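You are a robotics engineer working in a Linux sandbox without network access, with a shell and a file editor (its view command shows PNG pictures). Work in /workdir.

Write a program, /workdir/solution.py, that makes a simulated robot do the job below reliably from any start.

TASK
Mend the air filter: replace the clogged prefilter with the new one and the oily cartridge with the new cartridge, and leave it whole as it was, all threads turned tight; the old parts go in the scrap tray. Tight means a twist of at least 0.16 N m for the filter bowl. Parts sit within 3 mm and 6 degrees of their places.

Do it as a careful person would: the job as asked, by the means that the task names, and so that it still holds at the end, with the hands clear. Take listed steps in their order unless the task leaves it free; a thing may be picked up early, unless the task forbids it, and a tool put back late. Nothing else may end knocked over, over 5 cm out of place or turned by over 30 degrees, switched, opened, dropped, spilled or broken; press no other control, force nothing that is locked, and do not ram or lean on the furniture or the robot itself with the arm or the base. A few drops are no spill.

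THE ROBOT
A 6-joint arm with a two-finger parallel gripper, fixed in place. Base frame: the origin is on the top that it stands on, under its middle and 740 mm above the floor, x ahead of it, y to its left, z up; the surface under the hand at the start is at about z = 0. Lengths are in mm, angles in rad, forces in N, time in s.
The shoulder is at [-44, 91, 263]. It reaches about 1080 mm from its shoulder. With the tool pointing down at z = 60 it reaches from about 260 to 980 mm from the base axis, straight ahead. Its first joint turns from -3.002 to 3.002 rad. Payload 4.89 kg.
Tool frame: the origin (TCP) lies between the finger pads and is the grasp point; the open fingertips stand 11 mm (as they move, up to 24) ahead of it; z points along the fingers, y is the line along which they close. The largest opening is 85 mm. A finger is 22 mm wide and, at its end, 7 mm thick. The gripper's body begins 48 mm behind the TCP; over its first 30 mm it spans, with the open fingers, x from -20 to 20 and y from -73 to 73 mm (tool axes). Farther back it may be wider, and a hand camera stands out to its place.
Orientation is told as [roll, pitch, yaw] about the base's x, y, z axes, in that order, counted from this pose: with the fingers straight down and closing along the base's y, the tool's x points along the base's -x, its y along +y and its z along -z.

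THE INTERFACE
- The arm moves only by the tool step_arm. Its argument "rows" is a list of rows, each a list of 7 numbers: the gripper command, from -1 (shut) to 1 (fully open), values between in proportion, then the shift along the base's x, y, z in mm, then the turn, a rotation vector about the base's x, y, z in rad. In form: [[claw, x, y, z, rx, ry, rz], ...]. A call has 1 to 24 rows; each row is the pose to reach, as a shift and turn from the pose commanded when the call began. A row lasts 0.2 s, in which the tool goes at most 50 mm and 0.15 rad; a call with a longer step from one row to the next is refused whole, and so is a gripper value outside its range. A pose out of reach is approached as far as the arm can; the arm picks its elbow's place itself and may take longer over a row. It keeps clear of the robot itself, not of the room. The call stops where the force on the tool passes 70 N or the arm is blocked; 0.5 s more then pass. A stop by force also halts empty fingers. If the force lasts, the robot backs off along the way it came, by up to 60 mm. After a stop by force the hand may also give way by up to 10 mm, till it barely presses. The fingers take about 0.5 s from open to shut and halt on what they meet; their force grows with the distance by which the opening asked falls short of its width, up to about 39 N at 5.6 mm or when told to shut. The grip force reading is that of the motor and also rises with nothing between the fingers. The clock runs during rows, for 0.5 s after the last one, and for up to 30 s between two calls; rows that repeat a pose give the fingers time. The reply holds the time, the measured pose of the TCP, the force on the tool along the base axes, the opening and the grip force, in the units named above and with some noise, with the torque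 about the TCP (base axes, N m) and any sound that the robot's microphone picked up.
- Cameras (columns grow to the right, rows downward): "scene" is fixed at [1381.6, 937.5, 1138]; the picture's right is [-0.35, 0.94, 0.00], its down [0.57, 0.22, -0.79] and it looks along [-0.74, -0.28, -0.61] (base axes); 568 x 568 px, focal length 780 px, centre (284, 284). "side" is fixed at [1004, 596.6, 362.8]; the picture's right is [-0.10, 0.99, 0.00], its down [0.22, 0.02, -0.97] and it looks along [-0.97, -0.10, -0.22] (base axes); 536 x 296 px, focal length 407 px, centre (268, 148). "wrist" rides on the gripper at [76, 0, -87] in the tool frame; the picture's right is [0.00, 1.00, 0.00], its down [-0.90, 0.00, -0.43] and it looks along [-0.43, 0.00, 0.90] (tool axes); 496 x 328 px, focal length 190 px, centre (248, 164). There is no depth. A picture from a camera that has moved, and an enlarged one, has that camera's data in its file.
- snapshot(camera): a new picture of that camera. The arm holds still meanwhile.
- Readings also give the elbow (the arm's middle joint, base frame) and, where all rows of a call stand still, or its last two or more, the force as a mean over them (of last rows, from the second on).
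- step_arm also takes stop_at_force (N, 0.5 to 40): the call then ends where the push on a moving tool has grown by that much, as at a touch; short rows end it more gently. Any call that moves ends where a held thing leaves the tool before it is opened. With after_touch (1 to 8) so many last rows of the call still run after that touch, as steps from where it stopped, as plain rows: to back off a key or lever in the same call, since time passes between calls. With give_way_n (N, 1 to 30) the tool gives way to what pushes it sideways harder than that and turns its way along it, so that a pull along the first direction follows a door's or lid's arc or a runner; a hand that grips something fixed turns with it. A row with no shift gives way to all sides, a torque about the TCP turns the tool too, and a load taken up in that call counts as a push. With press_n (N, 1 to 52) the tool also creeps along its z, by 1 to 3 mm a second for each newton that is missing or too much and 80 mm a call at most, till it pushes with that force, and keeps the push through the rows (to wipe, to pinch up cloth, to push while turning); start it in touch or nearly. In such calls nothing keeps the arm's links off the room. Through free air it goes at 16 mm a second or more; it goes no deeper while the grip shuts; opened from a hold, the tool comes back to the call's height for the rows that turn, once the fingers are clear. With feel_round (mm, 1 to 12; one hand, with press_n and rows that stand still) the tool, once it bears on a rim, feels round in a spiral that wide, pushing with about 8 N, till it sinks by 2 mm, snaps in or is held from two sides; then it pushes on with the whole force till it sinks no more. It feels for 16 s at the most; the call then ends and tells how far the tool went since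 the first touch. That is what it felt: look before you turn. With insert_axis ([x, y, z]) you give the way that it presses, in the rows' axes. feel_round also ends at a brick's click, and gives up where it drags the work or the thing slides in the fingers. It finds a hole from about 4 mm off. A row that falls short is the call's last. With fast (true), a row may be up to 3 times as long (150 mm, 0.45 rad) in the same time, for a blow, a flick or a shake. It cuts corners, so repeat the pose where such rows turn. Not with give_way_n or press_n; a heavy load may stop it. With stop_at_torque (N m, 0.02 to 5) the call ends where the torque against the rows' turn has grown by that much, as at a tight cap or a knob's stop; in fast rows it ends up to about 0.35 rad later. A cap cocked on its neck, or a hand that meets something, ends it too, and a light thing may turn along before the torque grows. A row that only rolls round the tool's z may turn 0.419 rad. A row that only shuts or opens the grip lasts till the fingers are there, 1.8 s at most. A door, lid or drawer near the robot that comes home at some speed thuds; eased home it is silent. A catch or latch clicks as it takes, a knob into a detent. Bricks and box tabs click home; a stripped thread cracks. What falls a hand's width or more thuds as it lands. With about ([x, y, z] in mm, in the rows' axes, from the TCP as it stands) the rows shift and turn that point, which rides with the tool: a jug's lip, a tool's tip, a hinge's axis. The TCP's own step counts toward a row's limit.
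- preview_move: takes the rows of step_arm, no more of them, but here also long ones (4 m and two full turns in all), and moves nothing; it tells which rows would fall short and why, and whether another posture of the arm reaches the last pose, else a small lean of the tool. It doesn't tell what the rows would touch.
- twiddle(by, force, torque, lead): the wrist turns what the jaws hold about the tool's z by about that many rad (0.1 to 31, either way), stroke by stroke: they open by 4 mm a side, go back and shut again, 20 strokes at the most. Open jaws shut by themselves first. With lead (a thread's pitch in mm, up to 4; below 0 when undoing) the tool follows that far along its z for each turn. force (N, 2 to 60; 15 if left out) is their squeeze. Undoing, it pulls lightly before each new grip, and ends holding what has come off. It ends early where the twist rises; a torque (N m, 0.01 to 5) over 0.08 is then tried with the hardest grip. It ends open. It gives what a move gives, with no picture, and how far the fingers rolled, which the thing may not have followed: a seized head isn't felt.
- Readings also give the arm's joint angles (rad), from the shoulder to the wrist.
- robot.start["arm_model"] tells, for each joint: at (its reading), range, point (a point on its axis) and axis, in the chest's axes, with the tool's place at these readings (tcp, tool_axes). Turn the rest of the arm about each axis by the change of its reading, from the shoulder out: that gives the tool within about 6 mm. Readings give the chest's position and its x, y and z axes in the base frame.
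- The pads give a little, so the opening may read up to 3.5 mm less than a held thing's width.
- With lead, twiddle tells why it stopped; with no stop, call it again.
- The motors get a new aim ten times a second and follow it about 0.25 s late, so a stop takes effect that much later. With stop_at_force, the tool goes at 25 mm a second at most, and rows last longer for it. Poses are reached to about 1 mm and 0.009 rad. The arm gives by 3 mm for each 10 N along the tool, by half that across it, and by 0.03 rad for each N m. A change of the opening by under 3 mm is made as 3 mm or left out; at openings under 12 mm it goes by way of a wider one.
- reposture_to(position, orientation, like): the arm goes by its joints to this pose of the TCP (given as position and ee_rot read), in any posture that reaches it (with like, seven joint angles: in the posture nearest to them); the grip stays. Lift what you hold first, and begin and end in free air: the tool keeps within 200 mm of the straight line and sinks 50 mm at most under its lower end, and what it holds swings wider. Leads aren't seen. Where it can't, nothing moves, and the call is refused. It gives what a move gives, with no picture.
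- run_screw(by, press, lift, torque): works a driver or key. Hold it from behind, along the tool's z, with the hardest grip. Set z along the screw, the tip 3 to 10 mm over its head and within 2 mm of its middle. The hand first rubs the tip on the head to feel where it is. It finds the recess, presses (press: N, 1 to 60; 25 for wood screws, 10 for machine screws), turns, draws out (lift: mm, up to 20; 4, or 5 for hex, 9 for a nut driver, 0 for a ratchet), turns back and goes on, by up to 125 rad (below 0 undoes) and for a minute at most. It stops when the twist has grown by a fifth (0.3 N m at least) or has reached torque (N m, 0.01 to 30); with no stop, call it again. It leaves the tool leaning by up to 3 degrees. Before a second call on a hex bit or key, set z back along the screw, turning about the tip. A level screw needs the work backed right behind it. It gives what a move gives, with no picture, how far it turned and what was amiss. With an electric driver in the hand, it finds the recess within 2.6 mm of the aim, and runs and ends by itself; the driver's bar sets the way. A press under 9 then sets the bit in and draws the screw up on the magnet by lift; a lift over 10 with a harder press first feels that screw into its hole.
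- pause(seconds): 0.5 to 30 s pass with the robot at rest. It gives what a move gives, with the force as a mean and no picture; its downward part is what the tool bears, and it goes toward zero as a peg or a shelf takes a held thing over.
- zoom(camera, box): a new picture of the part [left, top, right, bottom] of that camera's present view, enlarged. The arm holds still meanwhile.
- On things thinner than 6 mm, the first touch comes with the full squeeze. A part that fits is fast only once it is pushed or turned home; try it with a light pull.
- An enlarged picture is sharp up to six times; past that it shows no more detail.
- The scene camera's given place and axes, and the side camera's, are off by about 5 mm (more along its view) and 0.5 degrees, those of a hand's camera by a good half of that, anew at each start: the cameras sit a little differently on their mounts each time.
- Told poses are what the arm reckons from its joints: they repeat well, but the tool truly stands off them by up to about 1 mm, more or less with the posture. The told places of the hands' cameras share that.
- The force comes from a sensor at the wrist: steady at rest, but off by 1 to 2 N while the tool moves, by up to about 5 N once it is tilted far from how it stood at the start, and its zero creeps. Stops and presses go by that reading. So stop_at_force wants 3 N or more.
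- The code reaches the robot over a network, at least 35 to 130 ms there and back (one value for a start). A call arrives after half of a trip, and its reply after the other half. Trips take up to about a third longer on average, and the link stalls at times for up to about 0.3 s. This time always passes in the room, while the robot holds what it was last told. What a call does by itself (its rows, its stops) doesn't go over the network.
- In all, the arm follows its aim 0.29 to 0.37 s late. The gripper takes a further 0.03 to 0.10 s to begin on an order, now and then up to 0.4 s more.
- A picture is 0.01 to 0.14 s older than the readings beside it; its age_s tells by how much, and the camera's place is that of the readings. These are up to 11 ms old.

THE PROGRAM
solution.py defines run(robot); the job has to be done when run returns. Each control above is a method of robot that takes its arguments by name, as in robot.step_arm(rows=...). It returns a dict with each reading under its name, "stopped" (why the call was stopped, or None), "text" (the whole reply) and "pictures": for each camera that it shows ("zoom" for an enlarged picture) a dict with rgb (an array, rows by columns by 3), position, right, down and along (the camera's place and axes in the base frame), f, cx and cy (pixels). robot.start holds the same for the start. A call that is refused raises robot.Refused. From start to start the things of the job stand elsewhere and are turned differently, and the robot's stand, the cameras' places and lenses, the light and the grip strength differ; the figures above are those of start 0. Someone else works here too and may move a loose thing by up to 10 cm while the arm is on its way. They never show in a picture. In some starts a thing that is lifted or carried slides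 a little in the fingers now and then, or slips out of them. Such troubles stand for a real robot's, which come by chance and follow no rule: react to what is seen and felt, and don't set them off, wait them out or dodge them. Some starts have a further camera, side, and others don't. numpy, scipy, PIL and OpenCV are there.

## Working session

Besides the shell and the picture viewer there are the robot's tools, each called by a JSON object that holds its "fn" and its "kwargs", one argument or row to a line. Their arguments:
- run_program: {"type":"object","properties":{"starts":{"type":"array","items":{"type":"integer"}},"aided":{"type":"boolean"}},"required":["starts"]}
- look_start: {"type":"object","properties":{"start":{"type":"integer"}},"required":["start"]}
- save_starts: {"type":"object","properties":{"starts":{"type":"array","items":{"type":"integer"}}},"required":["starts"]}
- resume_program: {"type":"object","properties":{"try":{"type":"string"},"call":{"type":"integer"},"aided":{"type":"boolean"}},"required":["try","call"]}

Start 0 reads:
time_s: 0.0
position: [234.0, 404.4, 342.1]
ee_rot: [0.003, -0.002, 0.0]
force: [0.0, 0.0, 0.0]
torque: [0.0, 0.0, 0.0]
grip_width: 85.2
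grasp_force: 0.2
joint angles: [0.853, -0.143, 0.0, 1.972, 1.833, 1.569, 0.853]
elbow: [15.0, -41.0, 684.0]
chest position: [-0.2, 0.3, 262.9]
chest axes: [[1.0, 0.0, 0.0], [0.0, 1.0, 0.0], [0.0, 0.0, 1.0]]
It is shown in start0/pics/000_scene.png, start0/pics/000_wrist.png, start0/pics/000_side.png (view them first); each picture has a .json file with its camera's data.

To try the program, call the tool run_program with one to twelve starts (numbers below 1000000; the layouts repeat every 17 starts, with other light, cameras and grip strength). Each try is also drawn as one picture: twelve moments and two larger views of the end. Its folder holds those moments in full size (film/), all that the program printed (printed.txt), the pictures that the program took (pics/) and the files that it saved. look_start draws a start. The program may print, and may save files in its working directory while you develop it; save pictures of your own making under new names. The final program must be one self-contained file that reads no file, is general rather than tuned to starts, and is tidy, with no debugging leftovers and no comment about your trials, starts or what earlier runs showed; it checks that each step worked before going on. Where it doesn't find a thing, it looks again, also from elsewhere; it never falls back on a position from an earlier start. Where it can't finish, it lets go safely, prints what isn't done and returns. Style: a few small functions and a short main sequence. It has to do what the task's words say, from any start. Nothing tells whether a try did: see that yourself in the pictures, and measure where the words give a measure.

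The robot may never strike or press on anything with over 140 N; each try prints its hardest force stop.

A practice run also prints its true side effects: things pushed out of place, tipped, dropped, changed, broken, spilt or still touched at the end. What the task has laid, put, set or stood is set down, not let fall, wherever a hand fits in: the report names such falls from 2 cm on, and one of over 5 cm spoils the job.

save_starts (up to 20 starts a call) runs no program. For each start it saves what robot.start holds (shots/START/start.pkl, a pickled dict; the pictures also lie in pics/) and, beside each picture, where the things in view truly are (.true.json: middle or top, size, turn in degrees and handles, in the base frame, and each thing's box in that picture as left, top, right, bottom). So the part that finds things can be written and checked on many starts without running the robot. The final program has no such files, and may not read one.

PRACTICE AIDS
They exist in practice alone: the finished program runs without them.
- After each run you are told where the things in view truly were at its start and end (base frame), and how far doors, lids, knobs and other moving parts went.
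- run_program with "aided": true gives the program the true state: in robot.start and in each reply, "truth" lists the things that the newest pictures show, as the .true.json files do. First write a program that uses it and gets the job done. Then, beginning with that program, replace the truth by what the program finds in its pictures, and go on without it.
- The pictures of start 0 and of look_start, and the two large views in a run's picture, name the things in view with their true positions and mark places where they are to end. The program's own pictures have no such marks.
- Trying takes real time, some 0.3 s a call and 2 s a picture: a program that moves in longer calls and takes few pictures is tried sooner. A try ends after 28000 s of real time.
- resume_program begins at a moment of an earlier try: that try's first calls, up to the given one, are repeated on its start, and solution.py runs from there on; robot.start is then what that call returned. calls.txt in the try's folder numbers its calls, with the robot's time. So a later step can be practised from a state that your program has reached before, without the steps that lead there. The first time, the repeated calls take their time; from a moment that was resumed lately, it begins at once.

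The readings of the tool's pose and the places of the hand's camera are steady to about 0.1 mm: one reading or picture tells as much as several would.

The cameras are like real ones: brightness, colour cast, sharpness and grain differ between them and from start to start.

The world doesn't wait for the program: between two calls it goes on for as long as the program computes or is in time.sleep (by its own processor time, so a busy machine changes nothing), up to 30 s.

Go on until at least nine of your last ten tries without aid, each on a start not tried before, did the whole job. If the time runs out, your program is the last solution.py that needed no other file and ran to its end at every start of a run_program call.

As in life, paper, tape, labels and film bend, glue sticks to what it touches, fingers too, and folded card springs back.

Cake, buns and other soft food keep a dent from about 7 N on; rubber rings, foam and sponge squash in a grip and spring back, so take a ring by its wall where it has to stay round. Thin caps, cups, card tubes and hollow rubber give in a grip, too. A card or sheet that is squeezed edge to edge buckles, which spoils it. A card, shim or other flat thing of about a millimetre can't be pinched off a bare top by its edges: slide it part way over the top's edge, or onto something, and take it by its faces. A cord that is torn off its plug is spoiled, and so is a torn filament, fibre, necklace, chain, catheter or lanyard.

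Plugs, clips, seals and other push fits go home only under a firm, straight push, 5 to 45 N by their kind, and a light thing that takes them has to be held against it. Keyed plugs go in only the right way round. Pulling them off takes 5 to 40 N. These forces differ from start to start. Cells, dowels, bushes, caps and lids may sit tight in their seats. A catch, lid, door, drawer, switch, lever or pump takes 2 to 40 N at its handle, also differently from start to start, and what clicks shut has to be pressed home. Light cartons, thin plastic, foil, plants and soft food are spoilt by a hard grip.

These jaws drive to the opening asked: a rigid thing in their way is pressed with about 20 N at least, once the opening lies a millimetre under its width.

```bash
cd /workdir; ls -laR . | head -50; cat start0/pics/*.json; nproc; python3 -V
```

```text
.:
total 16
drwxr-xr-x  4 agent agent 4096 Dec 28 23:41 .
drwxr-xr-x 22 root  root  4096 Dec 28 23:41 ..
drwxr-xr-x  2 agent agent 4096 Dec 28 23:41 pics
drwxr-xr-x  3 agent agent 4096 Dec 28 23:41 start0

./pics:
total 8
drwxr-xr-x 2 agent agent 4096 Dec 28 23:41 .
drwxr-xr-x 4 agent agent 4096 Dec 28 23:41 ..

./start0:
total 12
drwxr-xr-x 3 agent agent 4096 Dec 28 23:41 .
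drwxr-xr-x 4 agent agent 4096 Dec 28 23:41 ..
drwxr-xr-x 2 agent agent 4096 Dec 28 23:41 pics

./start0/pics:
total 988
drwxr-xr-x 2 agent agent   4096 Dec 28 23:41 .
drwxr-xr-x 3 agent agent   4096 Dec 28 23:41 ..
-rw-r--r-- 1 agent agent    197 Jan  1  1970 000_scene.json
-rw-r--r-- 1 agent agent 471208 Jan  1  1970 000_scene.png
-rw-r--r-- 1 agent agent    196 Jan  1  1970 000_side.json
-rw-r--r-- 1 agent agent 260825 Jan  1  1970 000_side.png
-rw-r--r-- 1 agent agent    193 Jan  1  1970 000_wrist.json
-rw-r--r-- 1 agent agent 250342 Jan  1  1970 000_wrist.png
{"position": [1381.6, 937.5, 1138.0], "right": [-0.3514, 0.9362, 0.0], "down": [0.5733, 0.2152, -0.7905], "along": [-0.7401, -0.2778, -0.6124], "f": 780.3, "cx": 284.0, "cy": 284.0, "age_s": 0.041}{"position": [1004.0, 596.6, 362.8], "right": [-0.1038, 0.9946, 0.0], "down": [0.2225, 0.0232, -0.9746], "along": [-0.9694, -0.1011, -0.2237], "f": 406.6, "cx": 268.0, "cy": 148.0, "age_s": 0.039}{"position": [157.8, 403.8, 429.3], "right": [-0.0001, 1.0, 0.0058], "down": [0.9024, -0.0024, 0.4309], "along": [0.4309, 0.0053, -0.9024], "f": 190.1, "cx": 248.0, "cy": 164.0, "age_s": 0.045}2
Python 3.13.15
```

View /workdir/start0/pics/000_scene.png

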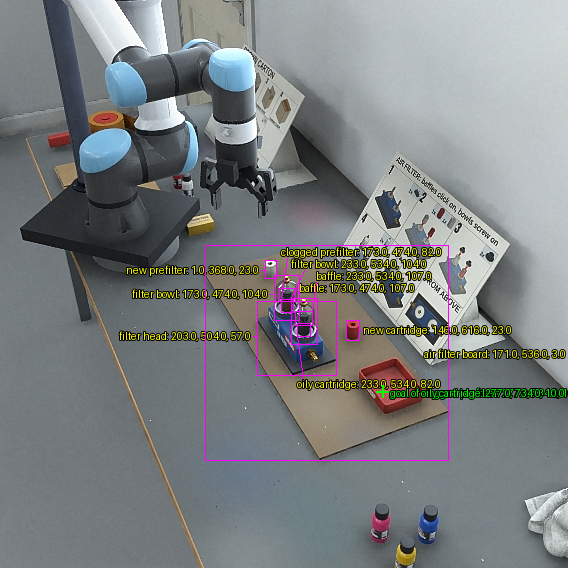

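View /workdir/start0/pics/000_wrist.png

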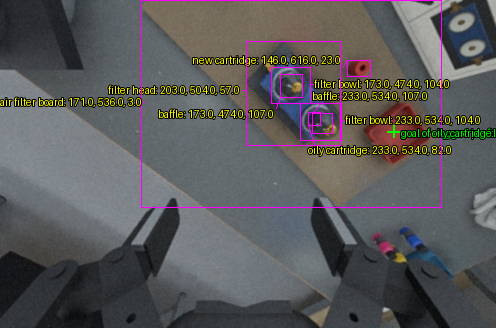

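View /workdir/start0/pics/000_side.png

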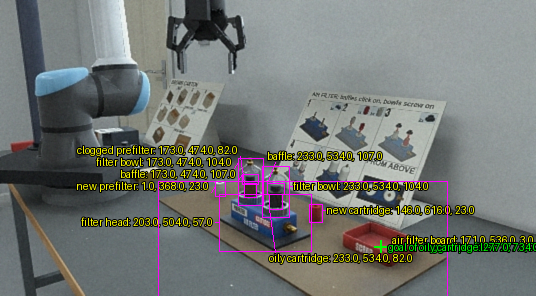

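{"fn": "save_starts", "kwargs": {
  "starts": [0,1,2,3,4,5,6,7,8,9,10,11,12,13,14,15,16]
}}

```text
shots/0: start.pkl, pics/000_scene.true.json, pics/000_wrist.true.json, pics/000_side.true.json
shots/1: start.pkl, pics/000_scene.true.json, pics/000_wrist.true.json, pics/000_side.true.json
shots/2: start.pkl, pics/000_scene.true.json, pics/000_wrist.true.json, pics/000_side.true.json
shots/3: start.pkl, pics/000_scene.true.json, pics/000_wrist.true.json, pics/000_side.true.json
shots/4: start.pkl, pics/000_scene.true.json, pics/000_wrist.true.json, pics/000_side.true.json
shots/5: start.pkl, pics/000_scene.true.json, pics/000_wrist.true.json, pics/000_side.true.json
shots/6: start.pkl, pics/000_scene.true.json, pics/000_wrist.true.json, pics/000_side.true.json
shots/7: start.pkl, pics/000_scene.true.json, pics/000_wrist.true.json, pics/000_side.true.json
shots/8: start.pkl, pics/000_scene.true.json, pics/000_wrist.true.json, pics/000_side.true.json
shots/9: start.pkl, pics/000_scene.true.json, pics/000_wrist.true.json, pics/000_side.true.json
shots/10: start.pkl, pics/000_scene.true.json, pics/000_wrist.true.json, pics/000_side.true.json
shots/11: start.pkl, pics/000_scene.true.json, pics/000_wrist.true.json, pics/000_side.true.json
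shots/12: start.pkl, pics/000_scene.true.json, pics/000_wrist.true.json, pics/000_side.true.json
shots/13: start.pkl, pics/000_scene.true.json, pics/000_wrist.true.json, pics/000_side.true.json
shots/14: start.pkl, pics/000_scene.true.json, pics/000_wrist.true.json, pics/000_side.true.json
shots/15: start.pkl, pics/000_scene.true.json, pics/000_wrist.true.json, pics/000_side.true.json
shots/16: start.pkl, pics/000_scene.true.json, pics/000_wrist.true.json, pics/000_side.true.json
```

```bash
cd /workdir; cat > solution.py <<'E'
from PIL import Image
def run(robot):
    print(robot.start.keys())
    print(robot.start['text'])
    print(robot.start.get('truth'))
    print(robot.start['arm_model'])
    for n,(c,b) in enumerate([('scene',[340,140,520,370]),('scene',[240,250,370,380]),('side',[280,80,460,240]),('side',[205,145,325,255]),('scene',[345,145,440,270]),('scene',[410,180,510,300]),('scene',[380,270,480,370]),('side',[290,85,370,165]),('side',[360,85,450,165]),('side',[330,150,430,230])]):
        r=robot.zoom(camera=c,box=b)
        print(r['text'], r['pictures']['zoom']['rgb'].shape)
E
```

```text
(no output)
```

{"fn": "run_program", "kwargs": {
  "starts": [0],
  "aided": true
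}}

```text
start 0: the program ran to its end; ended at 1 s after 10 calls; force stops 0; side effects: none; picture: runs/002_start0/film.png
truly, at the start (base frame, mm): new prefilter middle [1.0, 368.0, 23.0], turned -68.0 degrees; new cartridge middle [146.0, 616.0, 23.0], turned -91.0 degrees; baffle middle [173.0, 474.0, 107.0], turned 45.0 degrees; filter bowl middle [173.0, 474.0, 104.0], turned 45.0 degrees; baffle middle [233.0, 534.0, 107.0], turned 45.0 degrees; filter bowl middle [233.0, 534.0, 104.0], turned 45.0 degrees; clogged prefilter middle [173.0, 474.0, 82.0], turned 45.0 degrees; oily cartridge middle [233.0, 534.0, 82.0], turned 45.0 degrees; f scrap top [277.0, 734.0, 10.0], turned 45.0 degrees; filter head middle [203.0, 504.0, 57.0], turned 45.0 degrees; air filter board middle [171.0, 536.0, 3.0], turned 45.0 degrees
truly, at the end (base frame, mm): new prefilter middle [1.0, 368.0, 23.0], turned -68.0 degrees; new cartridge middle [146.0, 616.0, 23.0], turned -91.0 degrees; baffle middle [173.0, 474.0, 107.0], turned 45.0 degrees; filter bowl middle [173.0, 474.0, 104.0], turned 45.0 degrees; baffle middle [233.0, 534.0, 107.0], turned 45.0 degrees; filter bowl middle [233.0, 534.0, 104.0], turned 45.0 degrees; clogged prefilter middle [173.0, 474.0, 82.0], turned 45.0 degrees; oily cartridge middle [233.0, 534.0, 82.0], turned 45.0 degrees; f scrap top [277.0, 734.0, 10.0], turned 45.0 degrees; filter head middle [203.0, 504.0, 57.0], turned 45.0 degrees; air filter board middle [171.0, 536.0, 3.0], turned 45.0 degrees
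fle', 'centre': [173.0, 474.0, 107.0], 'size': [34.0, 34.0, 14.0], 'yaw': 45.0, 'tilt': 0, 'foot_top_z': [99.0, 114.0]}, {'name': 'filter bowl', 'centre': [173.0, 474.0, 104.0], 'size': [54.0, 54.0, 95.0], 'yaw': 45.0, 'tilt': 0, 'foot_top_z': [56.0, 151.0]}, {'name': 'baffle', 'centre': [233.0, 534.0, 107.0], 'size': [34.0, 34.0, 14.0], 'yaw': 45.0, 'tilt': 0, 'foot_top_z': [99.0, 114.0]}, {'name': 'filter bowl', 'centre': [233.0, 534.0, 104.0], 'size': [54.0, 54.0, 95.0], 'yaw': 45.0, 'tilt': 0, 'foot_top_z': [56.0, 151.0]}, {'name': 'clogged prefilter', 'centre': [173.0, 474.0, 82.0], 'size': [26.0, 26.0, 34.0], 'yaw': 45.0, 'tilt': 0, 'foot_top_z': [65.0, 99.0]}, {'name': 'oily cartridge', 'centre': [233.0, 534.0, 82.0], 'size': [26.0, 26.0, 34.0], 'yaw': 45.0, 'tilt': 0, 'foot_top_z': [65.0, 99.0]}, {'name': 'f scrap', 'top': [277.0, 734.0, 10.0], 'size': [104.0, 84.0], 'yaw': 45.0}, {'name': 'filter head', 'centre': [203.0, 504.0, 57.0], 'size': [206.0, 100.0, 102.0], 'yaw': 45.0, 'tilt': 0, 'foot_top_z': [6.0, 108.0]}, {'name': 'air filter board', 'centre': [171.0, 536.0, 3.0], 'size': [620.0, 280.0, 6.0], 'yaw': 45.0, 'tilt': 0, 'foot_top_z': [0.0, 6.0]}]
{'at': [0.85399, -0.14382, 0.0, 1.97222, 1.8319, 1.56905, 0.85434], 'range': [[-2.96706, 2.96706], [-1.65806, 1.95477], [0.0, 0.0], [0.03491, 2.86234], [-1.15192, 4.76475], [-2.96706, 2.96706], [-3.05433, 3.05433]], 'point': [[60.0, 0.0, 0.0], [-44.0, 90.7, 0.0], [-44.0, 90.7, 0.0], [14.7, -41.3, 420.6], [263.8, 244.4, 320.8], [168.0, 327.9, 320.8], [233.8, 403.7, 221.2]], 'axis': [[0.0, 0.0, 1.0], [-0.7539, 0.657, 0.0], [0.0, 0.0, 0.0], [-0.7539, 0.657, 0.0], [0.7539, -0.657, 0.0], [-0.657, -0.7539, -0.0036], [0.0011, 0.0038, -1.0]], 'slides': [False, False, False, False, False, False, False], 'tcp': [234.0, 404.2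, 79.1], 'tool_axes': [[-1.0, 0.0003, -0.0011], [0.0003, 1.0, 0.0038], [0.0011, 0.0038, -1.0]]}
2.47 times; it has an f, cx and cy of its own (568, 568, 3)
4.37 times; it has an f, cx and cy of its own (568, 568, 3)
1.85 times; it has an f, cx and cy of its own (296, 536, 3)
2.69 times; it has an f, cx and cy of its own (296, 536, 3)
4.54 times; it has an f, cx and cy of its own (568, 568, 3)
4.73 times; it has an f, cx and cy of its own (568, 568, 3)
5.68 times; it has an f, cx and cy of its own (568, 568, 3)
3.70 times; it has an f, cx and cy of its own (296, 536, 3)
3.70 times; it has an f, cx and cy of its own (296, 536, 3)
3.70 times; it has an f, cx and cy of its own (296, 536, 3)
```

```bash
cd /workdir; ls -R runs/002_start0; cat runs/002_start0/printed.txt | head -c 3000; cat runs/002_start0/calls.txt; cat shots/0/pics/000_scene.true.json; cd runs/002_start0/pics; python3 -c "
from PIL import Image
import glob
f=sorted(glob.glob('*zoom*.png'));print(f)
im=[Image.open(x) for x in f]
W=Image.new('RGB',(1704,1136))
for i,k in enumerate([0,1,4,5,6]): W.paste(im[k],(568*(i%3),568*(i//3)))
W.save('/tmp/a.png')
W=Image.new('RGB',(1072,888))
for i,k in enumerate([2,3,7,8,9]): W.paste(im[k],(536*(i%2),296*(i//2)))
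W.save('/tmp/b.png')
"
```

```text
runs/002_start0:
calls.txt
film
film.png
pics
printed.txt
solution.py

runs/002_start0/film:
00_0s.png
01_0s.png
02_0s.png
03_0s.png
04_0s.png
05_0s.png
06_1s.png
07_1s.png
08_1s.png
09_1s.png
10_1s.png
11_1s.png

runs/002_start0/pics:
000_scene.json
000_scene.png
000_side.json
000_side.png
000_wrist.json
000_wrist.png
001_zoom.json
001_zoom.png
002_zoom.json
002_zoom.png
003_zoom.json
003_zoom.png
004_zoom.json
004_zoom.png
005_zoom.json
005_zoom.png
006_zoom.json
006_zoom.png
007_zoom.json
007_zoom.png
008_zoom.json
008_zoom.png
009_zoom.json
009_zoom.png
010_zoom.json
010_zoom.png
dict_keys(['stopped', 'text', 'time_s', 'position', 'ee_rot', 'force', 'torque', 'grip_width', 'grasp_force', 'joint angles', 'elbow', 'chest position', 'chest axes', 'truth', 'pictures', 'arm_model'])
time_s: 0.0
position: [234.0, 404.4, 342.1]
ee_rot: [0.003, -0.002, 0.0]
force: [0.0, 0.0, 0.0]
torque: [0.0, 0.0, 0.0]
grip_width: 85.2
grasp_force: 0.2
joint angles: [0.853, -0.143, 0.0, 1.972, 1.833, 1.569, 0.853]
elbow: [15.0, -41.0, 684.0]
chest position: [-0.2, 0.3, 262.9]
chest axes: [[1.0, 0.0, 0.0], [0.0, 1.0, 0.0], [0.0, 0.0, 1.0]]
[{'name': 'new prefilter', 'centre': [1.0, 368.0, 23.0], 'size': [26.0, 26.0, 34.0], 'yaw': -68.0, 'tilt': 0, 'foot_top_z': [6.0, 40.0]}, {'name': 'new cartridge', 'centre': [146.0, 616.0, 23.0], 'size': [26.0, 26.0, 34.0], 'yaw': -91.0, 'tilt': 0, 'foot_top_z': [6.0, 40.0]}, {'name': 'baffle', 'centre': [173.0, 474.0, 107.0], 'size': [34.0, 34.0, 14.0], 'yaw': 45.0, 'tilt': 0, 'foot_top_z': [99.0, 114.0]}, {'name': 'filter bowl', 'centre': [173.0, 474.0, 104.0], 'size': [54.0, 54.0, 95.0], 'yaw': 45.0, 'tilt': 0, 'foot_top_z': [56.0, 151.0]}, {'name': 'baffle', 'centre': [233.0, 534.0, 107.0], 'size': [34.0, 34.0, 14.0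], 'yaw': 45.0, 'tilt': 0, 'foot_top_z': [99.0, 114.0]}, {'name': 'filter bowl', 'centre': [233.0, 534.0, 104.0], 'size': [54.0, 54.0, 95.0], 'yaw': 45.0, 'tilt': 0, 'foot_top_z': [56.0, 151.0]}, {'name': 'clogged prefilter', 'centre': [173.0, 474.0, 82.0], 'size': [26.0, 26.0, 34.0], 'yaw': 45.0, 'tilt': 0, 'foot_top_z': [65.0, 99.0]}, {'name': 'oily cartridge', 'centre': [233.0, 534.0, 82.0], 'size': [26.0, 26.0, 34.0], 'yaw': 45.0, 'tilt': 0, 'foot_top_z': [65.0, 99.0]}, {'name': 'f scrap', 'top': [277.0, 734.0, 10.0], 'size': [104.0, 84.0], 'yaw': 45.0}, {'name': 'filter head', 'centre': [203.0, 504.0, 57.0], 'size': [206.0, 100.0, 102.0], 'yaw': 45.0, 'tilt': 0, 'foot_top_z': [6.0, 108.0]}, {'name': 'air filter board', 'centre': [171.0, 536.0, 3.0], 'size': [620.0, 280.0, 6.0], 'yaw': 45.0, 'tilt': 0, 'foot_top_z': [0.0, 6.0]}]
{'at': [0.85399, -0.14382, 0.0, 1.97222, 1.8319, 1.56905, 0.85434], 'range': [[-2.96706, 2.96706], [-1.65806, 1.95477], [0.0, 0.0], [0.03491, 2.86234], [-1.15192, 4.76475], [-2.96706, 2.96706], [-3.05433, 3.05433]], 'point': [[60.0, 0.0, 0.0], [-44.0, 90.7, 0.0], [-44.0, 90.7, 0.0], [14.7, -41.3, 420.6], [263.8, 244.4, 320.8], [168.0, 327.9, 320.8], [233.8, 403.7, 221.2]], 'axis': [[0.0, 0.0, 1.0], [-0.7539, 0.657, 0.0], [0.0, 0.0, 0.0], [-0.7539, 0.657, 0.0], [0.7539, -0.657, 0.0], [-0.657, -0.7539, -0.0036], [0.0011, 0.0038, -1.0]], 'slides': [False, False, False, False, False, False, False], 'tcp': [234.0, 404.2, 79.1], 'tool_axes': [[-1.0, 0.0003, -0.0011], [0.0003, 1.0, 0.0038], [0.0011, 0.0038, -1.0]]}
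2.47 times; it has an f, cx and cy of its own (568, 568, 3)
4.37 times; it has an f, cx and cy of its own (568, 568, 3)
1.85 times; it has an f, cx and cy of its own (296, 536, 3)
2.69 times; it has an f, cx and cy of its own (296, 536, 3)
4.54 times; it has an f,1 0.1 s zoom
2 0.3 s zoom
3 0.4 s zoom
4 0.4 s zoom
5 0.5 s zoom
6 0.6 s zoom
7 0.7 s zoom
8 0.7 s zoom
9 0.8 s zoom
10 0.9 s zoom
{"time_s": 0.0, "things": [{"name": "new prefilter", "centre": [1.0, 368.0, 23.0], "size": [26.0, 26.0, 34.0], "yaw": -68.0, "tilt": 0, "foot_top_z": [6.0, 40.0], "box": [265, 260, 276, 278]}, {"name": "new cartridge", "centre": [146.0, 616.0, 23.0], "size": [26.0, 26.0, 34.0], "yaw": -91.0, "tilt": 0, "foot_top_z": [6.0, 40.0], "box": [346, 320, 359, 340]}, {"name": "baffle", "centre": [173.0, 474.0, 107.0], "size": [34.0, 34.0, 14.0], "yaw": 45.0, "tilt": 0, "foot_top_z": [99.0, 114.0], "box": [279, 288, 295, 301]}, {"name": "filter bowl", "centre": [173.0, 474.0, 104.0], "size": [54.0, 54.0, 95.0], "yaw": 45.0, "tilt": 0, "foot_top_z": [56.0, 151.0], "box": [274, 275, 299, 320]}, {"name": "baffle", "centre": [233.0, 534.0, 107.0], "size": [34.0, 34.0, 14.0], "yaw": 45.0, "tilt": 0, "foot_top_z": [99.0, 114.0], "box": [295, 311, 312, 325]}, {"name": "filter bowl", "centre": [233.0, 534.0, 104.0], "size": [54.0, 54.0, 95.0], "yaw": 45.0, "tilt": 0, "foot_top_z": [56.0, 151.0], "box": [291, 298, 317, 344]}, {"name": "clogged prefilter", "centre": [173.0, 474.0, 82.0], "size": [26.0, 26.0, 34.0], "yaw": 45.0, "tilt": 0, "foot_top_z": [65.0, 99.0], "box": [281, 299, 293, 312]}, {"name": "oily cartridge", "centre": [233.0, 534.0, 82.0], "size": [26.0, 26.0, 34.0], "yaw": 45.0, "tilt": 0, "foot_top_z": [65.0, 99.0], "box": [297, 323, 310, 336]}, {"name": "f scrap", "top": [277.0, 734.0,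 10.0], "size": [104.0, 84.0], "yaw": 45.0}, {"name": "filter head", "centre": [203.0, 504.0, 57.0], "size": [206.0, 100.0, 102.0], "yaw": 45.0, "tilt": 0, "foot_top_z": [6.0, 108.0], "box": [257, 301, 336, 375]}, {"name": "air filter board", "centre": [171.0, 536.0, 3.0], "size": [620.0, 280.0, 6.0], "yaw": 45.0, "tilt": 0, "foot_top_z": [0.0, 6.0], "box": [205, 245, 448, 460]}]}['001_zoom.png', '002_zoom.png', '003_zoom.png', '004_zoom.png', '005_zoom.png', '006_zoom.png', '007_zoom.png', '008_zoom.png', '009_zoom.png', '010_zoom.png']
```

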